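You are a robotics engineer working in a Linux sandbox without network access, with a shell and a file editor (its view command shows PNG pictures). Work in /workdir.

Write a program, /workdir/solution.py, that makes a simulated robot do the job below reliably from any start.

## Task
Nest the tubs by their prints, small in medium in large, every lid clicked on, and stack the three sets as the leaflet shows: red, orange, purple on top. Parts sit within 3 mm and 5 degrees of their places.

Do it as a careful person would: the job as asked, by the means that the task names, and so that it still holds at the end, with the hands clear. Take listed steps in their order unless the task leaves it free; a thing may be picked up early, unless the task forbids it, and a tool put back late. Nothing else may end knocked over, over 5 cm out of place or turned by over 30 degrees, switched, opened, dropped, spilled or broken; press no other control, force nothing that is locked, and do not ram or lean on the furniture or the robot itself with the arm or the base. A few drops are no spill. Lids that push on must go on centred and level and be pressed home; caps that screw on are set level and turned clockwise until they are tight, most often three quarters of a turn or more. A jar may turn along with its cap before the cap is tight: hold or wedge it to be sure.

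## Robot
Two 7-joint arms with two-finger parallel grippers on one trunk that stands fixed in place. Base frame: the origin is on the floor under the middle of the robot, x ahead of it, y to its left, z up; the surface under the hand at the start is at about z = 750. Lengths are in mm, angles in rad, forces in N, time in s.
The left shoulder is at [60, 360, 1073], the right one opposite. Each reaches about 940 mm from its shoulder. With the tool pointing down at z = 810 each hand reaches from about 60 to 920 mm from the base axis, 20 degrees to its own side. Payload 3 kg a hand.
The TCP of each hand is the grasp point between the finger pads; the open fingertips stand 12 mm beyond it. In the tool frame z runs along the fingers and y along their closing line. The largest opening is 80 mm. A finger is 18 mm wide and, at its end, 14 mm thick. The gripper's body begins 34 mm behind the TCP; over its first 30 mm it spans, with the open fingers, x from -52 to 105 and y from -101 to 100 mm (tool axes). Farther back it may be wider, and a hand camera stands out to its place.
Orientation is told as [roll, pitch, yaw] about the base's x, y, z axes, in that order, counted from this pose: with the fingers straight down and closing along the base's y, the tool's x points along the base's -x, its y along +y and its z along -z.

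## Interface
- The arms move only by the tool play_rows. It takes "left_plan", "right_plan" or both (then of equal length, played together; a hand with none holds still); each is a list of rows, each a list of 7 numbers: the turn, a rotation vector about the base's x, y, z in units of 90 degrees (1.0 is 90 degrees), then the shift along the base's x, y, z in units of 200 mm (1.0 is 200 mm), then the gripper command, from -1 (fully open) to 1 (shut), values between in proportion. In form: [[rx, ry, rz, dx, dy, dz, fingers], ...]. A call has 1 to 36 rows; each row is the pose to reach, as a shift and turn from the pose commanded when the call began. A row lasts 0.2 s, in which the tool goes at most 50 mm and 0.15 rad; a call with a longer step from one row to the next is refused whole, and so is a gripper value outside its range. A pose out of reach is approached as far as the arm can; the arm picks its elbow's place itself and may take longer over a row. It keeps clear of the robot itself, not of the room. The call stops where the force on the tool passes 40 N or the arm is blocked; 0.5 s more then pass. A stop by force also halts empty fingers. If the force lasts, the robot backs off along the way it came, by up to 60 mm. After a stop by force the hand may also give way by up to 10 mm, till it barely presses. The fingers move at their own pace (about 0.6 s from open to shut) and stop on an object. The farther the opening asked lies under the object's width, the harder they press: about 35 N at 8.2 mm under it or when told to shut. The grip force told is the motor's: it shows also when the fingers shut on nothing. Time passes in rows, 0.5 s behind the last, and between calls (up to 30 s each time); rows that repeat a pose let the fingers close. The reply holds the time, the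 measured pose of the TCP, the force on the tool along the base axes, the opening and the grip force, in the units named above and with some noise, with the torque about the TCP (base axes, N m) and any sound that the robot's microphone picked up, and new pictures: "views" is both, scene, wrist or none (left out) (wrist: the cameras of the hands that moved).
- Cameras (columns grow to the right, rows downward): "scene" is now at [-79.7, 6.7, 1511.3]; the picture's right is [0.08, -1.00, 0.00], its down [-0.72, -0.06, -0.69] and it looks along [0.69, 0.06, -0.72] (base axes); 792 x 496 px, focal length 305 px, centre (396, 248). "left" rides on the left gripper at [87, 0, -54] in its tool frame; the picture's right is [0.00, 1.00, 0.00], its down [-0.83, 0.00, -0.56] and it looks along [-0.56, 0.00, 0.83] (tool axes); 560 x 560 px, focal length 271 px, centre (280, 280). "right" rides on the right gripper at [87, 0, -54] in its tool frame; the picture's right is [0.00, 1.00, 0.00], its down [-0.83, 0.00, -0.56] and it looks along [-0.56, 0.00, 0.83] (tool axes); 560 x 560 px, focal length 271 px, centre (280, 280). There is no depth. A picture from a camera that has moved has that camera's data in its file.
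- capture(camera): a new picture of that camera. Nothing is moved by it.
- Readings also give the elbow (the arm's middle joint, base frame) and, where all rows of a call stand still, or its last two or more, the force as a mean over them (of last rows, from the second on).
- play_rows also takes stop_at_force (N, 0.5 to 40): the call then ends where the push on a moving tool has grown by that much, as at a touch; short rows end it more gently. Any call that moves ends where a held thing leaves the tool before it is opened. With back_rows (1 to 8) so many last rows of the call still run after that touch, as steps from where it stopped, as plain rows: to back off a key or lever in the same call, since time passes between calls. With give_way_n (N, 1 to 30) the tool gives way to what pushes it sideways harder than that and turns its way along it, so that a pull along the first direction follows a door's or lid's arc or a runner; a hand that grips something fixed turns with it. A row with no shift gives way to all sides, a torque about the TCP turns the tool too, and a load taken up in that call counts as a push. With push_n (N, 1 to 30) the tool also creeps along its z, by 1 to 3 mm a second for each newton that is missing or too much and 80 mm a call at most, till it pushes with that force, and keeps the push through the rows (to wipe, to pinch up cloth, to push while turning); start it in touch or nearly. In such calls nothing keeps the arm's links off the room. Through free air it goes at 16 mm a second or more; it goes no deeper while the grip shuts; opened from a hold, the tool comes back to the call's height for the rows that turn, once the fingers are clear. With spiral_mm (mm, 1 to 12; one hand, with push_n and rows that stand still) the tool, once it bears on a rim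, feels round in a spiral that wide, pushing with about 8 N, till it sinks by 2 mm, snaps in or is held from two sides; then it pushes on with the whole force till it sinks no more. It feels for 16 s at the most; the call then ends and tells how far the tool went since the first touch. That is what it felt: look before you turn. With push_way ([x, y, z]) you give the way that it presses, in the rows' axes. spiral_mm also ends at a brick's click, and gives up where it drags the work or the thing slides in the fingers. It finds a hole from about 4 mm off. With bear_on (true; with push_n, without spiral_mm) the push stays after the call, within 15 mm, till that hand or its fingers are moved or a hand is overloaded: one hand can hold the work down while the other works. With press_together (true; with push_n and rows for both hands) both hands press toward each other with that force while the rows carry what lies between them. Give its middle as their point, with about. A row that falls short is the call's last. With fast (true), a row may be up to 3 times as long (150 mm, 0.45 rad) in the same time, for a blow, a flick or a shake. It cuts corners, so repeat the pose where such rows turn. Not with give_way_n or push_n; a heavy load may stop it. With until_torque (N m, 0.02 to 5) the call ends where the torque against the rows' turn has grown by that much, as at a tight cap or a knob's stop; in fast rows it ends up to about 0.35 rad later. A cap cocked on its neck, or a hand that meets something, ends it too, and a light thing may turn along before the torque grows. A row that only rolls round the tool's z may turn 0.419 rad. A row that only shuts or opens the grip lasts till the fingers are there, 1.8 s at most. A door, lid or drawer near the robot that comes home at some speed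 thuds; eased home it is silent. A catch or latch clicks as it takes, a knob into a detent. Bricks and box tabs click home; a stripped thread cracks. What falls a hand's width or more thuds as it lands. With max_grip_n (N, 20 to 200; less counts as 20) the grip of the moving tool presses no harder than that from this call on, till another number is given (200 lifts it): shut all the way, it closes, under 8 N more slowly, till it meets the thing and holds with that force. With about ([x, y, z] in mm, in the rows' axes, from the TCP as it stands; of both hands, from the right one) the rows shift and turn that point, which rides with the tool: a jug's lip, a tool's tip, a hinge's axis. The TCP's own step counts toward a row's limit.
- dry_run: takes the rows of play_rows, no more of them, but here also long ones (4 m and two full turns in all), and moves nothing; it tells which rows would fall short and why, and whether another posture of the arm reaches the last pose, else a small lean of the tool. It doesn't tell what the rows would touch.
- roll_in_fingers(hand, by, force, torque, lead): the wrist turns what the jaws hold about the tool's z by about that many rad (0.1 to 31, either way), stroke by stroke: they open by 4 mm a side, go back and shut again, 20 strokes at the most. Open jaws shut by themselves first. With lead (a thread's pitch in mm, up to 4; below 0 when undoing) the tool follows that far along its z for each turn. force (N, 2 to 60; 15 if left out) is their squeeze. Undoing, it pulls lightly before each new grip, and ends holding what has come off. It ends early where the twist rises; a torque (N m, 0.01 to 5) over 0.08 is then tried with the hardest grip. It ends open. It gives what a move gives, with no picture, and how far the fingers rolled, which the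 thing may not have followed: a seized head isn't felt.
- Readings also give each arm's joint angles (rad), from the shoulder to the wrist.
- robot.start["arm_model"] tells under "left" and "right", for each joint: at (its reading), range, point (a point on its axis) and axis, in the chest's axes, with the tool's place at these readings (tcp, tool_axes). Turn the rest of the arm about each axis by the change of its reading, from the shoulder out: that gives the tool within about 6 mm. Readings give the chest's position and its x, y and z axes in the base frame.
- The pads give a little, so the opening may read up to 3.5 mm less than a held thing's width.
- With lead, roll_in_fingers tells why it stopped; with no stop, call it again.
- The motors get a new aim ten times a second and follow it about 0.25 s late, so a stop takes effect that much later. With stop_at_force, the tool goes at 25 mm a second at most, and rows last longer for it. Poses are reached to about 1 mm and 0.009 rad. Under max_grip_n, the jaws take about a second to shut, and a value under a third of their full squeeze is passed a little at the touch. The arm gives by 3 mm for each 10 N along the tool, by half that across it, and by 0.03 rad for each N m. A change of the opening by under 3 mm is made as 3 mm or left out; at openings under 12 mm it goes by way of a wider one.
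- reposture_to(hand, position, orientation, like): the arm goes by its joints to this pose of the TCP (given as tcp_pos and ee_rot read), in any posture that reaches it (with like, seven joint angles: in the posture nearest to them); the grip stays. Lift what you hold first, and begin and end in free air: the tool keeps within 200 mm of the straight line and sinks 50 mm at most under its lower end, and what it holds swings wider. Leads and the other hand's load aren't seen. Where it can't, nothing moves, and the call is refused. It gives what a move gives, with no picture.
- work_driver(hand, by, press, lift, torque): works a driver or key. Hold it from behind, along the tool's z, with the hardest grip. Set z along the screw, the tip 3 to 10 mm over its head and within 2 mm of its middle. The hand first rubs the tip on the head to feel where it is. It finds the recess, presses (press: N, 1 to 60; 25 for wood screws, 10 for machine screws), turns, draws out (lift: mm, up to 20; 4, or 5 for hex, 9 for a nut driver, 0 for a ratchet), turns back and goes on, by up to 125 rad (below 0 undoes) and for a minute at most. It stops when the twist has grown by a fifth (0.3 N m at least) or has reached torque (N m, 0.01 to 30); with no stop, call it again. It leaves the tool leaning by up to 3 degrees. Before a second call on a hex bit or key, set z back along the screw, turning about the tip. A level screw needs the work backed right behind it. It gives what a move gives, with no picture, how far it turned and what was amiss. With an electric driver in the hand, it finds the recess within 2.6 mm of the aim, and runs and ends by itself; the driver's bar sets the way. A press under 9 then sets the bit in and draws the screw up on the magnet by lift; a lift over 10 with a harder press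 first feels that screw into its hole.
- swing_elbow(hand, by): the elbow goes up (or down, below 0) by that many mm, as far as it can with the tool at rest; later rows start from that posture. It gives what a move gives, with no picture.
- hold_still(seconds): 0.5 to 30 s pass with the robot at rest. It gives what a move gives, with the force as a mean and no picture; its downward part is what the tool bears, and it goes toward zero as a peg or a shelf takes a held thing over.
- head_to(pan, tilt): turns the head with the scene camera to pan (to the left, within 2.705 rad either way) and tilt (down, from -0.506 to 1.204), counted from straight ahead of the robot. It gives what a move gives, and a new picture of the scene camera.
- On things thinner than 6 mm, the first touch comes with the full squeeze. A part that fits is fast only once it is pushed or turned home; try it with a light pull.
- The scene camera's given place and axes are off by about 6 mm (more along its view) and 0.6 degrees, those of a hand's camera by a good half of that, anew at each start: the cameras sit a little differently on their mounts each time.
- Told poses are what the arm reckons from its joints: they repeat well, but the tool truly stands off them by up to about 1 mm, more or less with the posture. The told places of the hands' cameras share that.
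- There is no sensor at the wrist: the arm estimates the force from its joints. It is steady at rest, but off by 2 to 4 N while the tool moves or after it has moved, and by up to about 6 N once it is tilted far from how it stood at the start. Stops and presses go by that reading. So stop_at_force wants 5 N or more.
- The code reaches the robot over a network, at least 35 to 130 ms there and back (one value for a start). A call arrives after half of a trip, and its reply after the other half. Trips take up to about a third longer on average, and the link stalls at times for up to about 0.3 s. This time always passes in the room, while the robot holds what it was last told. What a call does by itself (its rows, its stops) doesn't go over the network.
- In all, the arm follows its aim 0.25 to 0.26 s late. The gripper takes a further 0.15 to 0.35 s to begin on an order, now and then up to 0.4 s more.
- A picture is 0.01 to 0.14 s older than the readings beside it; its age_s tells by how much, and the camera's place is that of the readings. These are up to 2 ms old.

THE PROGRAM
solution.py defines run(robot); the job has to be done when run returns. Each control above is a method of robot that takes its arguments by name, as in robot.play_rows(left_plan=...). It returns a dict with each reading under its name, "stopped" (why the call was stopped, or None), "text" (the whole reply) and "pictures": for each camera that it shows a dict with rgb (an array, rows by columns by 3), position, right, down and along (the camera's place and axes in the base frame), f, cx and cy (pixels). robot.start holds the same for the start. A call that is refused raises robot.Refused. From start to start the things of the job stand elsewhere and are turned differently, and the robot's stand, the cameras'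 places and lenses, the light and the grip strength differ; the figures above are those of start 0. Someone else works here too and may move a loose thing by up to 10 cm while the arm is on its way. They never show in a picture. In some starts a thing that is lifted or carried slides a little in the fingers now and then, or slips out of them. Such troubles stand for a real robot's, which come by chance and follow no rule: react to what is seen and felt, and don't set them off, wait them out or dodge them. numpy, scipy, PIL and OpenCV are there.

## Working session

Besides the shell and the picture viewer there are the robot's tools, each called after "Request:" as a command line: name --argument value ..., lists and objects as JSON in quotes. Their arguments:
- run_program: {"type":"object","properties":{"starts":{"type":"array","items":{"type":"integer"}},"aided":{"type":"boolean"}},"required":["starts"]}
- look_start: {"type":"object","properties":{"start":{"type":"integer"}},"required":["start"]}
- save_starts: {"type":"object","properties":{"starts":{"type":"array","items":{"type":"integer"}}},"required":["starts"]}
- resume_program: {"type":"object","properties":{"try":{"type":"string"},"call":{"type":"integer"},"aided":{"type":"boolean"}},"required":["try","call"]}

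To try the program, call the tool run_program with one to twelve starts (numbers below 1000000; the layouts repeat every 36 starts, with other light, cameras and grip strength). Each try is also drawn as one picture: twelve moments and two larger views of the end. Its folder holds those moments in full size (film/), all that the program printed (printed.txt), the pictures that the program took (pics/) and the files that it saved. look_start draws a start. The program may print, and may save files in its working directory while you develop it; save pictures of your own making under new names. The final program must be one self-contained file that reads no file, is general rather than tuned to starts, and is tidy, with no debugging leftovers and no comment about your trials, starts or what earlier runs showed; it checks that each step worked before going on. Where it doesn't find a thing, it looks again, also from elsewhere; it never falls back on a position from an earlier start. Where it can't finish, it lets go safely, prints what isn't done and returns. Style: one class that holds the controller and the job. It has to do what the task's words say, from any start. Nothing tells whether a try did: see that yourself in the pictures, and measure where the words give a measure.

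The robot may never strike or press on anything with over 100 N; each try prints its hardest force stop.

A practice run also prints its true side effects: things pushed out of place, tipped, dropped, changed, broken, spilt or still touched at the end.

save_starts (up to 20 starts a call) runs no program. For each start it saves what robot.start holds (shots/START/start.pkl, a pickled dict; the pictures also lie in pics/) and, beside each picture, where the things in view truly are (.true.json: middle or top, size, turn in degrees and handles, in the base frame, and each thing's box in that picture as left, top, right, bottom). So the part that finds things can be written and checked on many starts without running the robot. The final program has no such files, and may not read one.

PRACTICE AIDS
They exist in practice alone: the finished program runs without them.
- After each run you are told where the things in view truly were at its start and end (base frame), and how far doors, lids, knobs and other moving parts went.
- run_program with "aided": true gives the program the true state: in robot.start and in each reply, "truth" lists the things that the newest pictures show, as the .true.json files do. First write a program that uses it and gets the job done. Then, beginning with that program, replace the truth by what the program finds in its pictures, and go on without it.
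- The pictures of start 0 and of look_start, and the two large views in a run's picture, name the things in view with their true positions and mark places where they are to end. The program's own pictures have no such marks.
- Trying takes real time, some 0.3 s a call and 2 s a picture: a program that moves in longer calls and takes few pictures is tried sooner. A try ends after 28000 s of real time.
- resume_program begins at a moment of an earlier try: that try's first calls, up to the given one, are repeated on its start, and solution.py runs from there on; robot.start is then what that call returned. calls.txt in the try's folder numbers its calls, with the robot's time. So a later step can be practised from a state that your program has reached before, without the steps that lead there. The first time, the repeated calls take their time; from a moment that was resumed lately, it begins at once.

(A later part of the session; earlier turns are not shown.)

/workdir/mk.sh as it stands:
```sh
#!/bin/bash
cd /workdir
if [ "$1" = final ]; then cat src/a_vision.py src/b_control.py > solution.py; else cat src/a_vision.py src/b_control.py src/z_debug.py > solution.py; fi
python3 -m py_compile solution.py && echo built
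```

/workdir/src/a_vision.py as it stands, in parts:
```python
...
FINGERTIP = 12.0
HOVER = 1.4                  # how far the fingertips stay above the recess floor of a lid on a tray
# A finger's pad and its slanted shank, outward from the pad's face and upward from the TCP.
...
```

```bash
cd /workdir && n=$(grep -n "z 783.6" runs/031_start54/log.txt | cut -d: -f1); sed -n "$((n-12)),$((n+3))p" runs/031_start54/log.txt | cut -c1-260; grep -c stopped runs/031_start54/log.txt
```

```text
  #209 t=873 l [687.0, 518.0, 772.6] [-0.005, 0.0, 1.415] F[1.8, 0.8, 0.3] w40.3 0.0 q[-0.06  0.75 -0.19]  
  #210 t=874 l [687.0, 518.0, 772.7] [-0.005, 0.0, 1.415] F[1.8, 0.9, 0.4] w55.3 0.1 q[-0.06  0.75 -0.19]  
  #211 t=875 l [686.9, 518.3, 781.4] [-0.003, 0.0, 1.415] F[2.7, 0.9, -2.6] w55.3 0.0 q[-0.06  0.73 -0.2 ]  
RESULT 1.4 81 True z 772.7  ([690.0, 519.0, 760.0], 0, -90.0) tcp 781.4 [([688.0, 519.0, 769.0], 0, -90.0)]
  #212 t=876 l [689.4, 518.1, 774.1] [-0.004, 0.0, 1.417] F[2.9, 0.4, -0.6] w55.3 0.2 q[-0.06  0.76 -0.19]  
  #213 t=878 l [689.4, 518.1, 774.1] [-0.004, 0.0, 1.417] F[2.9, 0.3, -0.5] w40.0 0.1 q[-0.06  0.76 -0.19]  
  #214 t=879 l [689.8, 518.5, 781.6] [-0.005, -0.002, 1.415] F[2.2, -0.1, -1.0] w40.0 0.0 q[-0.06  0.74 -0.2 ]  
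  #215 t=880 l [687.3, 518.8, 781.6] [-0.004, -0.002, 1.257] F[1.0, -0.4, 0.2] w40.0 0.1 q[-0.09  0.73 -0.17]  
  #216 t=881 l [689.0, 518.9, 779.4] [-0.005, 0.0, 1.26] F[0.9, -1.2, 0.6] w40.0 0.1 q[-0.09  0.74 -0.17]  
  #217 t=883 l [688.0, 518.5, 771.6] [-0.005, 0.0, 1.26] F[0.5, -0.8, 2.1] w40.0 0.0 q[-0.09  0.75 -0.16]  
  #218 t=885 l [697.2, 527.9, 783.6] [-0.026, -0.035, 1.244] F[1.9, 0.3, 0.2] w55.9 0.1 q[-0.09  0.74 -0.18]  
  #219 t=886 l [696.9, 527.9, 793.0] [-0.026, -0.035, 1.244] F[1.4, -0.5, -0.7] w55.9 0.0 q[-0.08  0.72 -0.18]  
RESULT 0.9 72 True z 783.6  ([690.0, 519.0, 760.0], 0, -90.0) tcp 793.0 [([721.0, 523.0, 760.0], 0, -51.0)]
  #220 t=887 l [697.1, 527.9, 793.4] [-0.026, -0.035, 1.244] F[1.4, -0.4, -0.5] w40.0 0.0 q[-0.08  0.72 -0.18]  
  #221 t=888 l [696.9, 527.6, 801.5] [-0.026, -0.035, 1.244] F[1.1, -0.2, -0.8] w40.0 0.0 q[-0.08  0.71 -0.18]  
  #222 t=889 l [719.4, 522.6, 781.8] [0.007, 0.0, 1.572] F[1.2, 0.2, -0.1] w40.0 0.0 q[-0.04  0.82 -0.23]  
0
```

```bash
cd /workdir && sed -i 's/^HOVER = 1.4 /HOVER = 1.8 /' src/a_vision.py && grep -n "^HOVER" src/a_vision.py && cat rel.py && ls runs/028_start39 runs/028_start39/film && ./mk.sh
```

```text
38:HOVER = 1.8                  # how far the fingertips stay above the recess floor of a lid on a tray
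import re,sys
last={}; call=''; step=''
for l in open(sys.argv[1]+'/log.txt'):
    if l.startswith('  #'): call=l.split()[0]
    elif re.match(r'^(add|press_on|centre|leave|twist_in|set_down|reset|grip)',l): step=l.strip()
    if 'TRUTH' not in l: continue
    P={m[0]:tuple(map(int,m[1:])) for m in re.findall(r'(\w{3})\((-?\d+),(-?\d+),(-?\d+)\|(\d+) t(\d+)',l)}
    for c in 'rop':
        if all(c+k in P for k in ('Lt','Mt','St')) and abs(P[c+'St'][2]-P[c+'Mt'][2])<5 and (c+'Ml' in P or c=='p'):
            S,M,L=(P[c+k] for k in ('St','Mt','Lt')); B=P['rLt']
            r=((S[0]-M[0],S[1]-M[1]),(M[0]-L[0],M[1]-L[1]),(L[0]-B[0],L[1]-B[1]))
            if c not in last or max(abs(a-b) for a,b in zip(r[0],last[c][0]))>=int(sys.argv[2]):
                print(call,c,'S-M',r[0],'M-L',r[1],'L-B',r[2],'|',step); last[c]=r
            last[c+'end']=r,P[c+'Lt']
for c in 'rop': print(c,'end',last.get(c+'end'))
runs/028_start39:
calls.txt
film
film.png
log.txt
pics
printed.txt
solution.py

runs/028_start39/film:
00_0s.png
01_37s.png
02_73s.png
03_126s.png
04_181s.png
05_250s.png
06_344s.png
07_475s.png
08_619s.png
09_763s.png
10_893s.png
11_1012s.png
built
```

Request:
run_program --starts '[38,42,54,72,73,82,83,84,85,87,88,89]' --aided true

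```text
start 38: the program ran to its end; ended at 903 s after 706 calls; force stops 0; side effects: none; picture: runs/032_start38/film.png
truly, at the start (base frame, mm): large printed tub middle [843.0, 2.0, 784.0], turned 62.0 degrees; medium printed tub middle [681.0, 136.0, 778.0], turned -93.0 degrees; small printed tub middle [534.0, 216.0, 772.0], turned -177.0 degrees; large orange print tub middle [716.0, 561.0, 789.0], turned -90.0 degrees; medium orange print tub middle [631.0, 419.0, 783.0], turned -90.0 degrees; small orange print tub middle [485.0, 579.0, 777.0], turned -90.0 degrees; large grape print tub middle [714.0, -351.0, 789.0], turned -89.0 degrees; medium grape print tub middle [627.0, -210.0, 783.0], turned -89.0 degrees; small grape print tub middle [483.0, -372.0, 777.0], turned -89.0 degrees; large lid middle [685.0, 271.0, 755.0], turned -84.0 degrees; medium lid middle [607.0, -64.0, 755.0], turned -93.0 degrees; small lid middle [579.0, 42.0, 755.0], turned -90.0 degrees; large orange lid middle [506.0, 433.0, 760.0], turned -90.0 degrees; medium orange lid middle [592.0, 569.0, 760.0], turned -90.0 degrees; small orange lid middle [734.0, 417.0, 760.0], turned -90.0 degrees; large purple lid middle [502.0, -226.0, 760.0], turned -89.0 degrees
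truly, at the end (base frame, mm): large printed tub middle [384.0, -17.0, 784.0], turned 62.0 degrees; medium printed tub middle [384.0, -17.0, 781.0], turned -97.0 degrees; large orange print tub middle [384.0, -17.0, 850.0], turned -144.0 degrees; medium orange print tub middle [385.0, -17.0, 847.0], turned -90.0 degrees; large grape print tub middle [385.0, -17.0, 917.0], turned -35.0 degrees; medium grape print tub middle [385.0, -17.0, 914.0], turned -89.0 degrees; small grape print tub middle [385.0, -17.0, 911.0], turned 0.0 degrees; large lid middle [384.0, -17.0, 816.0], turned -160.0 degrees; large orange lid middle [384.0, -17.0, 882.0], turned -90.0 degrees; large purple lid middle [385.0, -17.0, 948.0], turned -89.0 degrees; medium purple lid middle [385.0, -17.0, 939.0], turned 1.0 degrees; small purple lid middle [385.0, -17.0, 930.0], turned -89.0 degrees; porridge oats box middle [532.0, -540.0, 857.0], turned -63.0 degrees; orange tub tray middle [610.0, 495.0, 756.0], turned -90.0 degrees; kitchen scale tare button middle [284.0, 667.0, 769.0], slid to -0.0 (shut 0.0, open 2.0); grape tub tray middle [607.0, -286.0, 756.0], turned -89.0 degrees
truly, parts that move: kitchen scale tare button slides from 0 (shut) to 2 (open) mm: -0 at the start, -0 to -0 on the way, -0 at the end
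The medium red tub is in place, 0.8 mm from its seat.
The small red tub is in place, 0.4 mm from its seat.
The small red lid is in place, 0.6 mm from its seat.
The medium red lid is in place, 0.7 mm from its seat.
The large red lid is in place, 0.0 mm from its seat.
The large orange tub is in place, 0.3 mm from its seat.
The medium orange tub is in place, 1.1 mm from its seat.
The small orange tub is in place, 0.8 mm from its seat.
The small orange lid is in place, 0.9 mm from its seat.
The medium orange lid is in place, 1.1 mm from its seat.
The large orange lid is in place, 0.0 mm from its seat.
The large purple tub is in place, 0.3 mm from its seat.
The medium purple tub is in place, 0.4 mm from its seat.
The small purple tub is in place, 0.4 mm from its seat.
The small purple lid is in place, 0.4 mm from its seat.
The medium purple lid is in place, 0.6 mm from its seat.
The large purple lid is in place, 0.0 mm from its seat.
All three sets are nested, closed and stacked.
calls 706 time 902.9 cpu 26

start 42: the program ran to its end; ended at 633 s after 475 calls; force stops 1, the hardest at 97 N; side effects: none; picture: runs/032_start42/film.png
truly, at the start (base frame, mm): large printed tub middle [827.0, -46.0, 784.0], turned 86.0 degrees; medium printed tub middle [720.0, 138.0, 778.0], turned -90.0 degrees; small printed tub middle [595.0, 203.0, 772.0], turned -89.0 degrees; large orange print tub middle [766.0, 561.0, 789.0], turned -90.0 degrees; medium orange print tub middle [681.0, 419.0, 783.0], turned -90.0 degrees; small orange print tub middle [535.0, 579.0, 777.0], turned -90.0 degrees; large grape print tub middle [767.0, -345.0, 789.0], turned -87.0 degrees; medium grape print tub middle [675.0, -208.0, 783.0], turned -87.0 degrees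; small grape print tub middle [537.0, -375.0, 777.0], turned -87.0 degrees; large lid middle [736.0, 276.0, 755.0], turned -92.0 degrees; medium lid middle [656.0, -66.0, 755.0], turned -90.0 degrees; small lid middle [610.0, 43.0, 755.0], turned -89.0 degrees; large orange lid middle [556.0, 433.0, 760.0], turned -90.0 degrees; medium orange lid middle [642.0, 569.0, 760.0], turned -90.0 degrees; small orange lid middle [784.0, 417.0, 760.0], turned -90.0 degrees; large purple lid middle [551.0, -228.0, 760.0], turned -87.0 degrees
truly, at the end (base frame, mm): large printed tub middle [440.0, -38.0, 784.0], turned 92.0 degrees; medium printed tub middle [440.0, -38.0, 781.0], turned -89.0 degrees; large orange print tub middle [440.0, -38.0, 850.0], turned -89.0 degrees; medium orange print tub middle [442.0, -39.0, 847.0], turned -90.0 degrees; small orange print tub middle [442.0, -39.0, 844.0], turned 180.0 degrees; large grape print tub middle [767.0, -345.0, 789.0], turned -87.0 degrees; medium grape print tub middle [675.0, -208.0, 783.0], turned -87.0 degrees; small grape print tub middle [537.0, -375.0, 777.0], turned -87.0 degrees; large lid middle [440.0, -38.0, 816.0], turned -162.0 degrees; large orange lid middle [556.0, 434.0, 760.0], turned -90.0 degrees; medium orange lid middle [657.0, 598.0, 764.0], turned -81.0 degrees; small orange lid middle [442.0, -39.0, 864.0], turned -90.0 degrees; large purple lid middle [551.0, -228.0, 760.0], turned -87.0 degrees; medium purple lid middle [643.0, -359.0, 760.0], turned -87.0 degrees; small purple lid middle [778.0, -201.0, 760.0], turned -87.0 degrees; porridge oats box middle [582.0, -540.0, 857.0], turned -63.0 degrees
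The medium red tub is in place, 1.1 mm from its seat.
The small red tub is in place, 0.2 mm from its seat.
The small red lid is in place, 0.5 mm from its seat.
The medium red lid is in place, 0.2 mm from its seat.
The large red lid is in place, 0.0 mm from its seat.
The large orange tub is in place, 0.0 mm from its seat.
The medium orange tub is in place, 1.3 mm from its seat.
The small orange tub is in place, 0.8 mm from its seat.
The small orange lid is in place, 0.4 mm from its seat.
Stopped: can't pick up the medium orange lid. Not in place: medium orange lid, large orange lid, large purple tub, medium purple tub, small purple tub, small purple lid, medium purple lid, large purple lid
calls 475 time 632.7 cpu 27

start 54: the program ran to its end; ended at 962 s after 738 calls; force stops 0; side effects: none; picture: runs/032_start54/film.png
truly, at the start (base frame, mm): large printed tub middle [882.0, -97.0, 784.0], turned -29.0 degrees; medium printed tub middle [777.0, 89.0, 778.0], turned -91.0 degrees; small printed tub middle [655.0, 120.0, 772.0], turned -166.0 degrees; large orange print tub middle [816.0, 511.0, 789.0], turned -90.0 degrees; medium orange print tub middle [731.0, 369.0, 783.0], turned -90.0 degrees; small orange print tub middle [585.0, 529.0, 777.0], turned -90.0 degrees; large grape print tub middle [804.0, -397.0, 789.0], turned -89.0 degrees; medium grape print tub middle [717.0, -256.0, 783.0], turned -89.0 degrees; small grape print tub middle [573.0, -417.0, 777.0], turned -89.0 degrees; large lid middle [791.0, 220.0, 755.0], turned -91.0 degrees; medium lid middle [711.0, -113.0, 755.0], turned -91.0 degrees; small lid middle [657.0, 1.0, 755.0], turned -102.0 degrees; large orange lid middle [606.0, 383.0, 760.0],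 turned -90.0 degrees; medium orange lid middle [692.0, 519.0, 760.0], turned -90.0 degrees; small orange lid middle [834.0, 367.0, 760.0], turned -90.0 degrees; large purple lid middle [592.0, -271.0, 760.0], turned -89.0 degrees
truly, at the end (base frame, mm): large printed tub middle [470.0, -79.0, 784.0], turned -26.0 degrees; medium printed tub middle [470.0, -79.0, 781.0], turned -90.0 degrees; small printed tub middle [470.0, -79.0, 778.0], turned -165.0 degrees; large orange print tub middle [470.0, -79.0, 850.0], turned -89.0 degrees; medium orange print tub middle [471.0, -79.0, 847.0], turned -90.0 degrees; large grape print tub middle [470.0, -79.0, 917.0], turned -34.0 degrees; medium grape print tub middle [471.0, -80.0, 914.0], turned -89.0 degrees; small grape print tub middle [470.0, -79.0, 911.0], turned 1.0 degrees; large lid middle [470.0, -79.0, 816.0], turned -162.0 degrees; large orange lid middle [470.0, -79.0, 882.0], turned -90.0 degrees; large purple lid middle [470.0, -79.0, 948.0], turned -89.0 degrees; medium purple lid middle [471.0, -80.0, 939.0], turned 1.0 degrees; small purple lid middle [470.0, -79.0, 930.0], turned -89.0 degrees; kitchen scale tare button middle [384.0, 617.0, 769.0], slid to -0.0 (shut 0.0, open 2.0); porridge oats box middle [632.0, -590.0, 857.0], turned -63.0 degrees; kitchen scale middle [470.0, 672.0, 759.0], turned -90.0 degrees
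truly, parts that move: kitchen scale tare button slides from 0 (shut) to 2 (open) mm: -0 at the start, -0 to -0 on the way, -0 at the end
The medium red tub is in place, 0.7 mm from its seat.
The small red tub is in place, 0.7 mm from its seat.
The small red lid is in place, 0.6 mm from its seat.
The medium red lid is in place, 0.3 mm from its seat.
The large red lid is in place, 0.0 mm from its seat.
The large orange tub is in place, 0.4 mm from its seat.
The medium orange tub is in place, 1.1 mm from its seat.
The small orange tub is in place, 0.9 mm from its seat.
The small orange lid is in place, 0.3 mm from its seat.
The medium orange lid is in place, 0.5 mm from its seat.
The large orange lid is in place, 0.0 mm from its seat.
The large purple tub is in place, 0.2 mm from its seat.
The medium purple tub is in place, 0.3 mm from its seat.
The small purple tub is in place, 0.5 mm from its seat.
The small purple lid is in place, 0.9 mm from its seat.
The medium purple lid is in place, 1.1 mm from its seat.
The large purple lid is in place, 0.0 mm from its seat.
All three sets are nested, closed and stacked.
calls 738 time 961.6 cpu 26

start 72: the program ran to its end; ended at 864 s after 713 calls; force stops 0; side effects: none; picture: runs/032_start72/film.png
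truly, at the start (base frame, mm): large printed tub middle [855.0, -15.0, 784.0], turned 15.0 degrees; medium printed tub middle [696.0, 132.0, 778.0], turned -94.0 degrees; small printed tub middle [556.0, 219.0, 772.0], turned -23.0 degrees; large orange print tub middle [716.0, 561.0, 789.0], turned -90.0 degrees; medium orange print tub middle [631.0, 419.0, 783.0], turned -90.0 degrees; small orange print tub middle [485.0, 579.0, 777.0], turned -90.0 degrees; large grape print tub middle [677.0, -354.0, 789.0], turned -89.0 degrees; medium grape print tub middle [589.0, -214.0, 783.0], turned -89.0 degrees; small grape print tub middle [447.0, -377.0, 777.0], turned -89.0 degrees; large lid middle [694.0, 266.0, 755.0], turned -94.0 degrees; medium lid middle [617.0, -66.0, 755.0], turned -94.0 degrees; small lid middle [581.0, 47.0, 755.0], turned -91.0 degrees; large orange lid middle [506.0, 433.0, 760.0], turned -90.0 degrees; medium orange lid middle [592.0, 569.0, 760.0], turned -90.0 degrees; small orange lid middle [734.0, 417.0, 760.0], turned -90.0 degrees; large purple lid middle [465.0, -231.0, 760.0], turned -89.0 degrees
truly, at the end (base frame, mm): large printed tub middle [370.0, -10.0, 784.0], turned 18.0 degrees; medium printed tub middle [370.0, -8.0, 781.0], turned -89.0 degrees; large orange print tub middle [370.0, -9.0, 850.0], turned -125.0 degrees; medium orange print tub middle [371.0, -9.0, 847.0], turned -90.0 degrees; large grape print tub middle [371.0, -9.0, 916.0], turned -35.0 degrees; medium grape print tub middle [371.0, -10.0, 913.0], turned -89.0 degrees; large lid middle [370.0, -10.0, 816.0], turned -106.0 degrees; large orange lid middle [370.0, -9.0, 882.0], turned -89.0 degrees; large purple lid middle [371.0, -9.0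, 948.0], turned -89.0 degrees; medium purple lid middle [371.0, -10.0, 939.0], turned 2.0 degrees; small purple lid middle [371.0, -10.0, 930.0], turned -89.0 degrees; porridge oats box middle [532.0, -540.0, 857.0], turned -63.0 degrees; orange tub tray middle [610.0, 495.0, 756.0], turned -90.0 degrees; kitchen scale tare button middle [284.0, 667.0, 769.0], slid to -0.0 (shut 0.0, open 2.0); grape tub tray middle [570.0, -291.0, 756.0], turned -89.0 degrees; kitchen scale middle [370.0, 722.0, 759.0], turned -90.0 degrees
truly, parts that move: kitchen scale tare button slides from 0 (shut) to 2 (open) mm: -0 at the start, -0 to -0 on the way, -0 at the end
The medium red tub is in place, 1.0 mm from its seat.
The small red tub is in place, 0.5 mm from its seat.
The small red lid is in place, 0.4 mm from its seat.
The medium red lid is in place, 0.4 mm from its seat.
The large red lid is in place, 0.0 mm from its seat.
The large orange tub is in place, 0.3 mm from its seat.
The medium orange tub is in place, 0.3 mm from its seat.
The small orange tub is in place, 0.2 mm from its seat.
The small orange lid is in place, 0.2 mm from its seat.
The medium orange lid is in place, 0.5 mm from its seat.
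The large orange lid is in place, 0.0 mm from its seat.
The large purple tub is in place, 0.4 mm from its seat.
The medium purple tub is in place, 1.0 mm from its seat.
The small purple tub is in place, 1.1 mm from its seat.
The small purple lid is in place, 0.8 mm from its seat.
The medium purple lid is in place, 0.3 mm from its seat.
The large purple lid is in place, 0.0 mm from its seat.
All three sets are nested, closed and stacked.
calls 713 time 864.3 cpu 25

start 73: the program ran to its end; ended at 870 s after 717 calls; force stops 0; side effects: none; picture: runs/032_start73/film.png
truly, at the start (base frame, mm): large printed tub middle [856.0, -41.0, 784.0], turned -76.0 degrees; medium printed tub middle [770.0, 138.0, 778.0], turned -90.0 degrees; small printed tub middle [630.0, 255.0, 772.0], turned 2.0 degrees; large orange print tub middle [816.0, 561.0, 789.0], turned -90.0 degrees; medium orange print tub middle [731.0, 419.0, 783.0], turned -90.0 degrees; small orange print tub middle [585.0, 579.0, 777.0], turned -90.0 degrees; large grape print tub middle [799.0, -347.0, 789.0], turned -92.0 degrees; medium grape print tub middle [719.0, -202.0, 783.0], turned -92.0 degrees; small grape print tub middle [567.0, -357.0, 777.0], turned -92.0 degrees; large lid middle [774.0, 268.0, 755.0], turned -90.0 degrees; medium lid middle [706.0, -66.0, 755.0], turned -90.0 degrees; small lid middle [663.0, 47.0, 755.0], turned -87.0 degrees; large orange lid middle [606.0, 433.0, 760.0], turned -90.0 degrees; medium orange lid middle [692.0, 569.0, 760.0], turned -90.0 degrees; small orange lid middle [834.0, 417.0, 760.0], turned -90.0 degrees; large purple lid middle [593.0, -212.0, 760.0], turned -92.0 degrees
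truly, at the end (base frame, mm): large printed tub middle [471.0, -13.0, 784.0], turned -71.0 degrees; medium printed tub middle [471.0, -14.0, 781.0], turned -89.0 degrees; large orange print tub middle [471.0, -13.0, 850.0], turned -89.0 degrees; medium orange print tub middle [471.0, -13.0, 847.0], turned -90.0 degrees; large grape print tub middle [471.0, -13.0, 917.0], turned -37.0 degrees; medium grape print tub middle [471.0, -13.0, 914.0], turned -93.0 degrees; small grape print tub middle [471.0, -13.0, 911.0], turned -3.0 degrees; large lid middle [471.0, -13.0, 816.0], turned -160.0 degrees; large orange lid middle [471.0, -13.0, 882.0], turned -90.0 degrees; large purple lid middle [471.0, -13.0, 948.0], turned -92.0 degrees; medium purple lid middle [471.0, -13.0, 939.0], turned -2.0 degrees; small purple lid middle [471.0, -13.0, 930.0], turned -92.0 degrees; porridge oats box middle [632.0, -540.0, 857.0], turned -63.0 degrees; kitchen scale tare button middle [384.0, 667.0, 769.0], slid to -0.0 (shut 0.0, open 2.0); kitchen scale middle [470.0, 722.0, 759.0], turned -90.0 degrees; orange tub tray middle [710.0, 495.0, 756.0], turned -90.0 degrees
truly, parts that move: kitchen scale tare button slides from 0 (shut) to 2 (open) mm: -0 at the start, -0 to -0 on the way, -0 at the end
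The medium red tub is in place, 0.7 mm from its seat.
The small red tub is in place, 0.6 mm from its seat.
The small red lid is in place, 0.1 mm from its seat.
The medium red lid is in place, 0.4 mm from its seat.
The large red lid is in place, 0.0 mm from its seat.
The large orange tub is in place, 0.4 mm from its seat.
The medium orange tub is in place, 0.6 mm from its seat.
The small orange tub is in place, 0.3 mm from its seat.
The small orange lid is in place, 0.9 mm from its seat.
The medium orange lid is in place, 0.7 mm from its seat.
The large orange lid is in place, 0.0 mm from its seat.
The large purple tub is in place, 0.2 mm from its seat.
The medium purple tub is in place, 0.7 mm from its seat.
The small purple tub is in place, 0.2 mm from its seat.
The small purple lid is in place, 0.6 mm from its seat.
The medium purple lid is in place, 0.2 mm from its seat.
The large purple lid is in place, 0.0 mm from its seat.
All three sets are nested, closed and stacked.
calls 717 time 870.0 cpu 26

start 82: the program ran to its end; ended at 886 s after 710 calls; force stops 0; side effects: none; picture: runs/032_start82/film.png
truly, at the start (base frame, mm): large printed tub middle [866.0, 6.0, 784.0], turned -115.0 degrees; medium printed tub middle [672.0, 140.0, 778.0], turned -90.0 degrees; small printed tub middle [536.0, 219.0, 772.0], turned -156.0 degrees; large orange print tub middle [716.0, 561.0, 789.0], turned -90.0 degrees; medium orange print tub middle [631.0, 419.0, 783.0], turned -90.0 degrees; small orange print tub middle [485.0, 579.0, 777.0], turned -90.0 degrees; large grape print tub middle [699.0, -347.0, 789.0], turned -92.0 degrees; medium grape print tub middle [619.0, -203.0, 783.0], turned -92.0 degrees; small grape print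 tub middle [467.0, -358.0, 777.0], turned -92.0 degrees; large lid middle [685.0, 271.0, 755.0], turned -86.0 degrees; medium lid middle [608.0, -63.0, 755.0], turned -90.0 degrees; small lid middle [555.0, 72.0, 755.0], turned -96.0 degrees; large orange lid middle [506.0, 433.0, 760.0], turned -90.0 degrees; medium orange lid middle [592.0, 569.0, 760.0], turned -90.0 degrees; small orange lid middle [734.0, 417.0, 760.0], turned -90.0 degrees; large purple lid middle [493.0, -212.0, 760.0], turned -92.0 degrees
truly, at the end (base frame, mm): large printed tub middle [375.0, -20.0, 784.0], turned -117.0 degrees; medium printed tub middle [374.0, -22.0, 781.0], turned -93.0 degrees; large orange print tub middle [375.0, -20.0, 850.0], turned -144.0 degrees; medium orange print tub middle [375.0, -20.0, 847.0], turned -90.0 degrees; large grape print tub middle [375.0, -20.0, 916.0], turned -37.0 degrees; medium grape print tub middle [375.0, -20.0, 913.0], turned -92.0 degrees; small grape print tub middle [374.0, -21.0, 910.0], turned -2.0 degrees; large lid middle [375.0, -20.0, 816.0], turned -162.0 degrees; large orange lid middle [375.0, -20.0, 882.0], turned -90.0 degrees; large purple lid middle [375.0, -21.0, 948.0], turned -91.0 degrees; medium purple lid middle [375.0, -20.0, 939.0], turned -2.0 degrees; small purple lid middle [374.0, -21.0, 930.0], turned -92.0 degrees; porridge oats box middle [532.0, -540.0, 857.0], turned -63.0 degrees; orange tub tray middle [610.0, 495.0, 756.0], turned -90.0 degrees; kitchen scale tare button middle [284.0, 667.0, 769.0], slid to -0.0 (shut 0.0, open 2.0); grape tub tray middle [595.0, -278.0, 756.0], turned -92.0 degrees
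truly, parts that move: kitchen scale tare button slides from 0 (shut) to 2 (open) mm: -0 at the start, -0 to -0 on the way, -0 at the end
The medium red tub is in place, 0.9 mm from its seat.
The small red tub is in place, 0.6 mm from its seat.
The small red lid is in place, 0.6 mm from its seat.
The medium red lid is in place, 0.8 mm from its seat.
The large red lid is in place, 0.0 mm from its seat.
The large orange tub is in place, 0.3 mm from its seat.
The medium orange tub is in place, 0.8 mm from its seat.
The small orange tub is in place, 1.4 mm from its seat.
The small orange lid is in place, 1.0 mm from its seat.
The medium orange lid is in place, 0.5 mm from its seat.
The large orange lid is in place, 0.0 mm from its seat.
The large purple tub is in place, 0.3 mm from its seat.
The medium purple tub is in place, 1.6 mm from its seat.
The small purple tub is in place, 1.1 mm from its seat.
The small purple lid is in place, 0.9 mm from its seat.
The medium purple lid is in place, 0.3 mm from its seat.
The large purple lid is in place, 0.0 mm from its seat.
All three sets are nested, closed and stacked.
calls 710 time 886.2 cpu 25

start 83: the program ran to its end; ended at 896 s after 670 calls; force stops 0; side effects: none; picture: runs/032_start83/film.png
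truly, at the start (base frame, mm): large printed tub middle [815.0, -57.0, 784.0], turned 70.0 degrees; medium printed tub middle [720.0, 88.0, 778.0], turned -90.0 degrees; small printed tub middle [583.0, 181.0, 772.0], turned 74.0 degrees; large orange print tub middle [766.0, 511.0, 789.0], turned -90.0 degrees; medium orange print tub middle [681.0, 369.0, 783.0], turned -90.0 degrees; small orange print tub middle [535.0, 529.0, 777.0], turned -90.0 degrees; large grape print tub middle [740.0, -404.0, 789.0], turned -94.0 degrees; medium grape print tub middle [664.0, -257.0, 783.0], turned -94.0 degrees; small grape print tub middle [508.0, -406.0, 777.0], turned -94.0 degrees; large lid middle [713.0, 225.0, 755.0], turned -87.0 degrees; medium lid middle [656.0, -116.0, 755.0], turned -90.0 degrees; small lid middle [629.0, -7.0, 755.0], turned -90.0 degrees; large orange lid middle [556.0, 383.0, 760.0], turned -90.0 degrees; medium orange lid middle [642.0, 519.0, 760.0], turned -90.0 degrees; small orange lid middle [784.0, 367.0, 760.0], turned -90.0 degrees; large purple lid middle [539.0, -262.0, 760.0], turned -94.0 degrees
truly, at the end (base frame, mm): large printed tub middle [421.0, 1.0, 784.0], turned 63.0 degrees; medium printed tub middle [419.0, 1.0, 781.0], turned -94.0 degrees; large orange print tub middle [421.0, 1.0, 850.0], turned -91.0 degrees; medium orange print tub middle [421.0, 1.0, 847.0], turned -93.0 degrees; large grape print tub middle [422.0, 0.0, 917.0], turned -39.0 degrees; medium grape print tub middle [422.0, 0.0, 914.0], turned -94.0 degrees; large lid middle [421.0, 1.0, 816.0], turned -163.0 degrees; large orange lid middle [421.0, 1.0, 882.0], turned -92.0 degrees; large purple lid middle [422.0, 0.0, 948.0], turned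 -94.0 degrees; medium purple lid middle [422.0, 0.0, 939.0], turned -3.0 degrees; small purple lid middle [422.0, -1.0, 930.0], turned -94.0 degrees; porridge oats box middle [582.0, -590.0, 857.0], turned -63.0 degrees; kitchen scale tare button middle [334.0, 617.0, 769.0], slid to -0.0 (shut 0.0, open 2.0); kitchen scale middle [420.0, 672.0, 759.0], turned -90.0 degrees; orange tub tray middle [660.0, 445.0, 756.0], turned -90.0 degrees; grape tub tray middle [638.0, -331.0, 756.0], turned -94.0 degrees
truly, parts that move: kitchen scale tare button slides from 0 (shut) to 2 (open) mm: -0 at the start, -0 to -0 on the way, -0 at the end
The medium red tub is in place, 1.2 mm from its seat.
The small red tub is in place, 0.8 mm from its seat.
The small red lid is in place, 0.6 mm from its seat.
The medium red lid is in place, 0.6 mm from its seat.
The large red lid is in place, 0.0 mm from its seat.
The large orange tub is in place, 0.3 mm from its seat.
The medium orange tub is in place, 0.7 mm from its seat.
The small orange tub is in place, 1.0 mm from its seat.
The small orange lid is in place, 0.8 mm from its seat.
The medium orange lid is in place, 0.6 mm from its seat.
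The large orange lid is in place, 0.0 mm from its seat.
The large purple tub is in place, 0.5 mm from its seat.
The medium purple tub is in place, 1.1 mm from its seat.
The small purple tub is in place, 0.9 mm from its seat.
The small purple lid is in place, 1.0 mm from its seat.
The medium purple lid is in place, 0.5 mm from its seat.
The large purple lid is in place, 0.0 mm from its seat.
All three sets are nested, closed and stacked.
calls 670 time 895.5 cpu 25

start 84: the program ran to its end; ended at 929 s after 752 calls; force stops 0; side effects: none; picture: runs/032_start84/film.png
truly, at the start (base frame, mm): large printed tub middle [862.0, -45.0, 784.0], turned -89.0 degrees; medium printed tub middle [720.0, 88.0, 778.0], turned -90.0 degrees; small printed tub middle [593.0, 209.0, 772.0], turned 11.0 degrees; large orange print tub middle [766.0, 511.0, 789.0], turned -90.0 degrees; medium orange print tub middle [681.0, 369.0, 783.0], turned -90.0 degrees; small orange print tub middle [535.0, 529.0, 777.0], turned -90.0 degrees; large grape print tub middle [760.0, -389.0, 789.0], turned -89.0 degrees; medium grape print tub middle [673.0, -248.0, 783.0], turned -89.0 degrees; small grape print tub middle [529.0, -410.0, 777.0], turned -89.0 degrees; large lid middle [725.0, 228.0, 755.0], turned -90.0 degrees; medium lid middle [656.0, -116.0, 755.0], turned -90.0 degrees; small lid middle [614.0, 13.0, 755.0], turned -96.0 degrees; large orange lid middle [556.0, 383.0, 760.0], turned -90.0 degrees; medium orange lid middle [642.0, 519.0, 760.0], turned -90.0 degrees; small orange lid middle [784.0, 367.0, 760.0], turned -90.0 degrees; large purple lid middle [548.0, -263.0, 760.0], turned -89.0 degrees
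truly, at the end (base frame, mm): large printed tub middle [434.0, -67.0, 784.0], turned -90.0 degrees; medium printed tub middle [434.0, -68.0, 781.0], turned -88.0 degrees; small printed tub middle [434.0, -69.0, 778.0], turned 10.0 degrees; large orange print tub middle [434.0, -67.0, 850.0], turned -141.0 degrees; medium orange print tub middle [433.0, -68.0, 847.0], turned -88.0 degrees; large grape print tub middle [434.0, -67.0, 917.0], turned -35.0 degrees; medium grape print tub middle [434.0, -67.0, 914.0], turned -90.0 degrees; small grape print tub middle [435.0, -66.0, 911.0], turned 0.0 degrees; large lid middle [434.0, -67.0, 816.0], turned -160.0 degrees; large orange lid middle [434.0, -67.0, 882.0], turned -88.0 degrees; large purple lid middle [434.0, -67.0, 948.0], turned -89.0 degrees; medium purple lid middle [434.0, -67.0, 939.0], turned 0.0 degrees; small purple lid middle [435.0, -66.0, 930.0], turned -89.0 degrees; porridge oats box middle [582.0, -590.0, 857.0], turned -63.0 degrees; kitchen scale tare button middle [334.0, 617.0, 769.0], slid to -0.0 (shut 0.0, open 2.0); kitchen scale middle [420.0, 672.0, 759.0], turned -90.0 degrees
truly, parts that move: kitchen scale tare button slides from 0 (shut) to 2 (open) mm: -0 at the start, -0 to -0 on the way, -0 at the end
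The medium red tub is in place, 0.2 mm from its seat.
The small red tub is in place, 1.6 mm from its seat.
The small red lid is in place, 0.1 mm from its seat.
The medium red lid is in place, 0.4 mm from its seat.
The large red lid is in place, 0.0 mm from its seat.
The large orange tub is in place, 0.4 mm from its seat.
The medium orange tub is in place, 0.6 mm from its seat.
The small orange tub is in place, 0.5 mm from its seat.
The small orange lid is in place, 1.2 mm from its seat.
The medium orange lid is in place, 0.8 mm from its seat.
The large orange lid is in place, 0.0 mm from its seat.
The large purple tub is in place, 0.6 mm from its seat.
The medium purple tub is in place, 0.8 mm from its seat.
The small purple tub is in place, 0.5 mm from its seat.
The small purple lid is in place, 0.6 mm from its seat.
The medium purple lid is in place, 0.7 mm from its seat.
The large purple lid is in place, 0.0 mm from its seat.
All three sets are nested, closed and stacked.
calls 752 time 929.0 cpu 27

start 85: the program ran to its end; ended at 941 s after 765 calls; force stops 0; side effects: none; picture: runs/032_start85/film.png
truly, at the start (base frame, mm): large printed tub middle [893.0, 80.0, 784.0], turned -146.0 degrees; medium printed tub middle [720.0, 238.0, 778.0], turned -90.0 degrees; small printed tub middle [579.0, 327.0, 772.0], turned -88.0 degrees; large orange print tub middle [766.0, 661.0, 789.0], turned -90.0 degrees; medium orange print tub middle [681.0, 519.0, 783.0], turned -90.0 degrees; small orange print tub middle [535.0, 679.0, 777.0], turned -90.0 degrees; large grape print tub middle [738.0, -243.0, 789.0], turned -89.0 degrees; medium grape print tub middle [649.0, -103.0, 783.0], turned -89.0 degrees; small grape print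 tub middle [507.0, -267.0, 777.0], turned -89.0 degrees; large lid middle [728.0, 379.0, 755.0], turned -90.0 degrees; medium lid middle [656.0, 34.0, 755.0], turned -90.0 degrees; small lid middle [598.0, 168.0, 755.0], turned -88.0 degrees; large orange lid middle [556.0, 533.0, 760.0], turned -90.0 degrees; medium orange lid middle [642.0, 669.0, 760.0], turned -90.0 degrees; small orange lid middle [784.0, 517.0, 760.0], turned -90.0 degrees; large purple lid middle [524.0, -120.0, 760.0], turned -89.0 degrees
truly, at the end (base frame, mm): large printed tub middle [402.0, 63.0, 784.0], turned -172.0 degrees; medium printed tub middle [401.0, 62.0, 781.0], turned -89.0 degrees; large orange print tub middle [402.0, 63.0, 850.0], turned -143.0 degrees; medium orange print tub middle [402.0, 64.0, 847.0], turned -90.0 degrees; large grape print tub middle [402.0, 63.0, 917.0], turned -34.0 degrees; medium grape print tub middle [401.0, 63.0, 914.0], turned -88.0 degrees; small grape print tub middle [402.0, 62.0, 911.0], turned 3.0 degrees; large lid middle [402.0, 63.0, 816.0], turned -159.0 degrees; large orange lid middle [402.0, 63.0, 882.0], turned -89.0 degrees; large purple lid middle [402.0, 63.0, 948.0], turned -89.0 degrees; medium purple lid middle [401.0, 62.0, 939.0], turned 2.0 degrees; small purple lid middle [402.0, 62.0, 930.0], turned -87.0 degrees; porridge oats box middle [582.0, -440.0, 857.0], turned -63.0 degrees; orange tub tray middle [660.0, 595.0, 756.0], turned -90.0 degrees; kitchen scale tare button middle [334.0, 767.0, 769.0], slid to -0.0 (shut 0.0, open 2.0)
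truly, parts that move: kitchen scale tare button slides from 0 (shut) to 2 (open) mm: -0 at the start, -0 to -0 on the way, -0 at the end
The medium red tub is in place, 0.9 mm from its seat.
The small red tub is in place, 0.9 mm from its seat.
The small red lid is in place, 1.0 mm from its seat.
The medium red lid is in place, 0.3 mm from its seat.
The large red lid is in place, 0.0 mm from its seat.
The large orange tub is in place, 0.6 mm from its seat.
The medium orange tub is in place, 0.6 mm from its seat.
The small orange tub is in place, 0.9 mm from its seat.
The small orange lid is in place, 1.1 mm from its seat.
The medium orange lid is in place, 0.6 mm from its seat.
The large orange lid is in place, 0.0 mm from its seat.
The large purple tub is in place, 0.4 mm from its seat.
The medium purple tub is in place, 1.2 mm from its seat.
The small purple tub is in place, 0.6 mm from its seat.
The small purple lid is in place, 0.8 mm from its seat.
The medium purple lid is in place, 0.6 mm from its seat.
The large purple lid is in place, 0.0 mm from its seat.
All three sets are nested, closed and stacked.
calls 765 time 940.5 cpu 25

start 87: the program ran to its end; ended at 910 s after 697 calls; force stops 0; side effects: none; picture: runs/032_start87/film.png
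truly, at the start (base frame, mm): large printed tub middle [846.0, -14.0, 784.0], turned 10.0 degrees; medium printed tub middle [702.0, 109.0, 778.0], turned -96.0 degrees; small printed tub middle [535.0, 188.0, 772.0], turned -91.0 degrees; large orange print tub middle [716.0, 561.0, 789.0], turned -90.0 degrees; medium orange print tub middle [631.0, 419.0, 783.0], turned -90.0 degrees; small orange print tub middle [485.0, 579.0, 777.0], turned -90.0 degrees; large grape print tub middle [692.0, -373.0, 789.0], turned -90.0 degrees; medium grape print tub middle [606.0, -231.0, 783.0], turned -90.0 degrees; small grape print tub middle [461.0, -392.0, 777.0], turned -90.0 degrees; large lid middle [688.0, 268.0, 755.0], turned -91.0 degrees; medium lid middle [617.0, -87.0, 755.0], turned -96.0 degrees; small lid middle [545.0, 28.0, 755.0], turned -91.0 degrees; large orange lid middle [506.0, 433.0, 760.0], turned -90.0 degrees; medium orange lid middle [592.0, 569.0, 760.0], turned -90.0 degrees; small orange lid middle [734.0, 417.0, 760.0], turned -90.0 degrees; large purple lid middle [481.0, -246.0, 760.0], turned -90.0 degrees
truly, at the end (base frame, mm): large printed tub middle [368.0, -63.0, 784.0], turned 8.0 degrees; medium printed tub middle [367.0, -62.0, 781.0], turned -95.0 degrees; large orange print tub middle [368.0, -63.0, 850.0], turned -143.0 degrees; medium orange print tub middle [368.0, -63.0, 847.0], turned -89.0 degrees; large grape print tub middle [368.0, -63.0, 917.0], turned -37.0 degrees; medium grape print tub middle [369.0, -64.0, 914.0], turned -90.0 degrees; small grape print tub middle [369.0, -64.0, 911.0], turned 0.0 degrees; large lid middle [368.0, -63.0, 816.0], turned -162.0 degrees; large orange lid middle [368.0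, -63.0, 882.0], turned -90.0 degrees; large purple lid middle [368.0, -63.0, 948.0], turned -90.0 degrees; medium purple lid middle [369.0, -64.0, 939.0], turned 0.0 degrees; small purple lid middle [369.0, -64.0, 930.0], turned -90.0 degrees; porridge oats box middle [532.0, -540.0, 857.0], turned -63.0 degrees; orange tub tray middle [610.0, 495.0, 756.0], turned -90.0 degrees; kitchen scale tare button middle [284.0, 667.0, 769.0], slid to -0.0 (shut 0.0, open 2.0); grape tub tray middle [585.0, -307.0, 756.0], turned -90.0 degrees
truly, parts that move: kitchen scale tare button slides from 0 (shut) to 2 (open) mm: -0 at the start, -0 to -0 on the way, -0 at the end
The medium red tub is in place, 1.0 mm from its seat.
The small red tub is in place, 0.4 mm from its seat.
The small red lid is in place, 0.7 mm from its seat.
The medium red lid is in place, 1.0 mm from its seat.
The large red lid is in place, 0.0 mm from its seat.
The large orange tub is in place, 0.1 mm from its seat.
The medium orange tub is in place, 0.9 mm from its seat.
The small orange tub is in place, 0.7 mm from its seat.
The small orange lid is in place, 0.2 mm from its seat.
The medium orange lid is in place, 0.5 mm from its seat.
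The large orange lid is in place, 0.0 mm from its seat.
The large purple tub is in place, 0.7 mm from its seat.
The medium purple tub is in place, 1.0 mm from its seat.
The small purple tub is in place, 0.2 mm from its seat.
The small purple lid is in place, 0.5 mm from its seat.
The medium purple lid is in place, 0.3 mm from its seat.
The large purple lid is in place, 0.0 mm from its seat.
All three sets are nested, closed and stacked.
calls 697 time 909.7 cpu 25

start 88: the program ran to its end; ended at 908 s after 746 calls; force stops 2, the hardest at 54 N; side effects: none; picture: runs/032_start88/film.png
truly, at the start (base frame, mm): large printed tub middle [769.0, -113.0, 784.0], turned 155.0 degrees; medium printed tub middle [670.0, 38.0, 778.0], turned -90.0 degrees; small printed tub middle [544.0, 158.0, 772.0], turned -109.0 degrees; large orange print tub middle [716.0, 461.0, 789.0], turned -90.0 degrees; medium orange print tub middle [631.0, 319.0, 783.0], turned -90.0 degrees; small orange print tub middle [485.0, 479.0, 777.0], turned -90.0 degrees; large grape print tub middle [706.0, -455.0, 789.0], turned -87.0 degrees; medium grape print tub middle [613.0, -318.0, 783.0], turned -87.0 degrees; small grape print tub middle [476.0, -486.0, 777.0], turned -87.0 degrees; large lid middle [671.0, 166.0, 755.0], turned -88.0 degrees; medium lid middle [606.0, -166.0, 755.0], turned -90.0 degrees; small lid middle [562.0, -42.0, 755.0], turned -96.0 degrees; large orange lid middle [506.0, 333.0, 760.0], turned -90.0 degrees; medium orange lid middle [592.0, 469.0, 760.0], turned -90.0 degrees; small orange lid middle [734.0, 317.0, 760.0], turned -90.0 degrees; large purple lid middle [489.0, -339.0, 760.0], turned -87.0 degrees
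truly, at the end (base frame, mm): large printed tub middle [384.0, 40.0, 784.0], turned 152.0 degrees; medium printed tub middle [383.0, 39.0, 781.0], turned -87.0 degrees; large orange print tub middle [384.0, 40.0, 850.0], turned -86.0 degrees; medium orange print tub middle [384.0, 40.0, 847.0], turned -87.0 degrees; large grape print tub middle [384.0, 41.0, 917.0], turned -33.0 degrees; medium grape print tub middle [384.0, 36.0, 914.0], turned -103.0 degrees; small grape print tub middle [381.0, 41.0, 911.0], turned -14.0 degrees; large lid middle [384.0, 40.0, 816.0], turned -158.0 degrees; large orange lid middle [384.0, 40.0, 882.0], turned -87.0 degrees; large purple lid middle [489.0, -339.0, 760.0], turned -87.0 degrees; medium purple lid middle [583.0, -470.0, 760.0], turned -87.0 degrees; small purple lid middle [715.0, -310.0, 760.0], turned -85.0 degrees; kitchen scale tare button middle [284.0, 567.0, 769.0], slid to -0.0 (shut 0.0, open 2.0); kitchen scale middle [370.0, 622.0, 759.0], turned -90.0 degrees; orange tub tray middle [610.0, 395.0, 756.0], turned -90.0 degrees
truly, parts that move: kitchen scale tare button slides from 0 (shut) to 2 (open) mm: -0 at the start, -0 to -0 on the way, -0 at the end
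The medium red tub is in place, 0.0 mm from its seat.
The small red tub is in place, 0.9 mm from its seat.
The small red lid is in place, 0.8 mm from its seat.
The medium red lid is in place, 0.8 mm from its seat.
The large red lid is in place, 0.0 mm from its seat.
The large orange tub is in place, 0.3 mm from its seat.
The medium orange tub is in place, 1.5 mm from its seat.
The small orange tub is in place, 0.8 mm from its seat.
The small orange lid is in place, 0.3 mm from its seat.
The medium orange lid is in place, 0.0 mm from its seat.
The large orange lid is in place, 0.0 mm from its seat.
The large purple tub is in place, 0.6 mm from its seat.
The medium purple tub is in place, 0.6 mm from its seat.
The small purple tub is in place, 1.4 mm from its seat.
Traceback (most recent call last):
  File "solution.py", line 1042, in run
    job.run()
    ~~~~~~~^^
  File "solution.py", line 952, in run
    self.add(part)
    ~~~~~~~~^^^^^^
  File "solution.py", line 1025, in g
    r = f(self, *a, **k)
  File "solution.py", line 928, in add
    if self.true_up(part):
       ~~~~~~~~~~~~^^^^^^
  File "solution.py", line 1025, in g
    r = f(self, *a, **k)
  File "solution.py", line 909, in true_up
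    if not self.inspect(part):
           ~~~~~~~~~~~~^^^^^^
  File "solution.py", line 1031, in g
    if n == "inspect": _log("SUM", name(a[0]), self.hand, "seen" if r else "NOT SEEN", "rest %.1f" % getattr(self, "_rest", 99), "clicked" * a[0].clicked, "to seat", a[0].foot - self.seat(a[0]), "to base", (a[0].foot - self.stack[0].foot)[:2], "base z %.1f" % self.stack[0].foot[2], "t", _SPY.t)
                                                                                                                                 ~~~~~~~~~~^~~~~~~~~~~~~~
TypeError: can't multiply sequence by non-int of type 'numpy.bool'
calls 746 time 908.4 cpu 36

start 89: the program ran to its end; ended at 810 s after 667 calls; force stops 0; side effects: none; picture: runs/032_start89/film.png
truly, at the start (base frame, mm): large printed tub middle [756.0, 25.0, 784.0], turned -92.0 degrees; medium printed tub middle [682.0, 204.0, 778.0], turned 85.0 degrees; small printed tub middle [543.0, 309.0, 772.0], turned -171.0 degrees; large orange print tub middle [716.0, 611.0, 789.0], turned -90.0 degrees; medium orange print tub middle [631.0, 469.0, 783.0], turned -90.0 degrees; small orange print tub middle [485.0, 629.0, 777.0], turned -90.0 degrees; large grape print tub middle [694.0, -297.0, 789.0], turned -84.0 degrees; medium grape print tub middle [596.0, -164.0, 783.0], turned -84.0 degrees; small grape print tub middle [466.0, -338.0, 777.0], turned -84.0 degrees; large lid middle [678.0, 329.0, 755.0], turned -90.0 degrees; medium lid middle [606.0, -16.0, 755.0], turned -90.0 degrees; small lid middle [563.0, 135.0, 755.0], turned -91.0 degrees; large orange lid middle [506.0, 483.0, 760.0], turned -90.0 degrees; medium orange lid middle [592.0, 619.0, 760.0], turned -90.0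 degrees; small orange lid middle [734.0, 467.0, 760.0], turned -90.0 degrees; large purple lid middle [473.0, -191.0, 760.0], turned -84.0 degrees
truly, at the end (base frame, mm): large printed tub middle [372.0, 29.0, 784.0], turned -87.0 degrees; medium printed tub middle [372.0, 29.0, 781.0], turned 91.0 degrees; large orange print tub middle [372.0, 29.0, 850.0], turned -85.0 degrees; medium orange print tub middle [371.0, 29.0, 847.0], turned -85.0 degrees; large grape print tub middle [372.0, 29.0, 917.0], turned -30.0 degrees; medium grape print tub middle [372.0, 28.0, 914.0], turned -85.0 degrees; small grape print tub middle [371.0, 27.0, 911.0], turned 6.0 degrees; large lid middle [372.0, 29.0, 816.0], turned -155.0 degrees; large orange lid middle [372.0, 29.0, 882.0], turned -85.0 degrees; large purple lid middle [372.0, 29.0, 948.0], turned -84.0 degrees; medium purple lid middle [372.0, 28.0, 939.0], turned 5.0 degrees; small purple lid middle [371.0, 27.0, 930.0], turned -84.0 degrees; porridge oats box middle [532.0, -490.0, 857.0], turned -63.0 degrees; orange tub tray middle [610.0, 545.0, 756.0], turned -90.0 degrees; kitchen scale tare button middle [284.0, 717.0, 769.0], slid to -0.0 (shut 0.0, open 2.0); grape tub tray middle [582.0, -242.0, 756.0], turned -84.0 degrees
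truly, parts that move: kitchen scale tare button slides from 0 (shut) to 2 (open) mm: -0 at the start, -0 to -0 on the way, -0 at the end
The medium red tub is in place, 0.5 mm from its seat.
The small red tub is in place, 0.2 mm from its seat.
The small red lid is in place, 0.6 mm from its seat.
The medium red lid is in place, 0.5 mm from its seat.
The large red lid is in place, 0.0 mm from its seat.
The large orange tub is in place, 0.2 mm from its seat.
The medium orange tub is in place, 0.3 mm from its seat.
The small orange tub is in place, 1.4 mm from its seat.
The small orange lid is in place, 0.6 mm from its seat.
The medium orange lid is in place, 0.6 mm from its seat.
The large orange lid is in place, 0.0 mm from its seat.
The large purple tub is in place, 0.2 mm from its seat.
The medium purple tub is in place, 0.9 mm from its seat.
The small purple tub is in place, 0.9 mm from its seat.
The small purple lid is in place, 0.5 mm from its seat.
The medium purple lid is in place, 0.3 mm from its seat.
The large purple lid is in place, 0.0 mm from its seat.
All three sets are nested, closed and stacked.
calls 667 time 810.1 cpu 24
```

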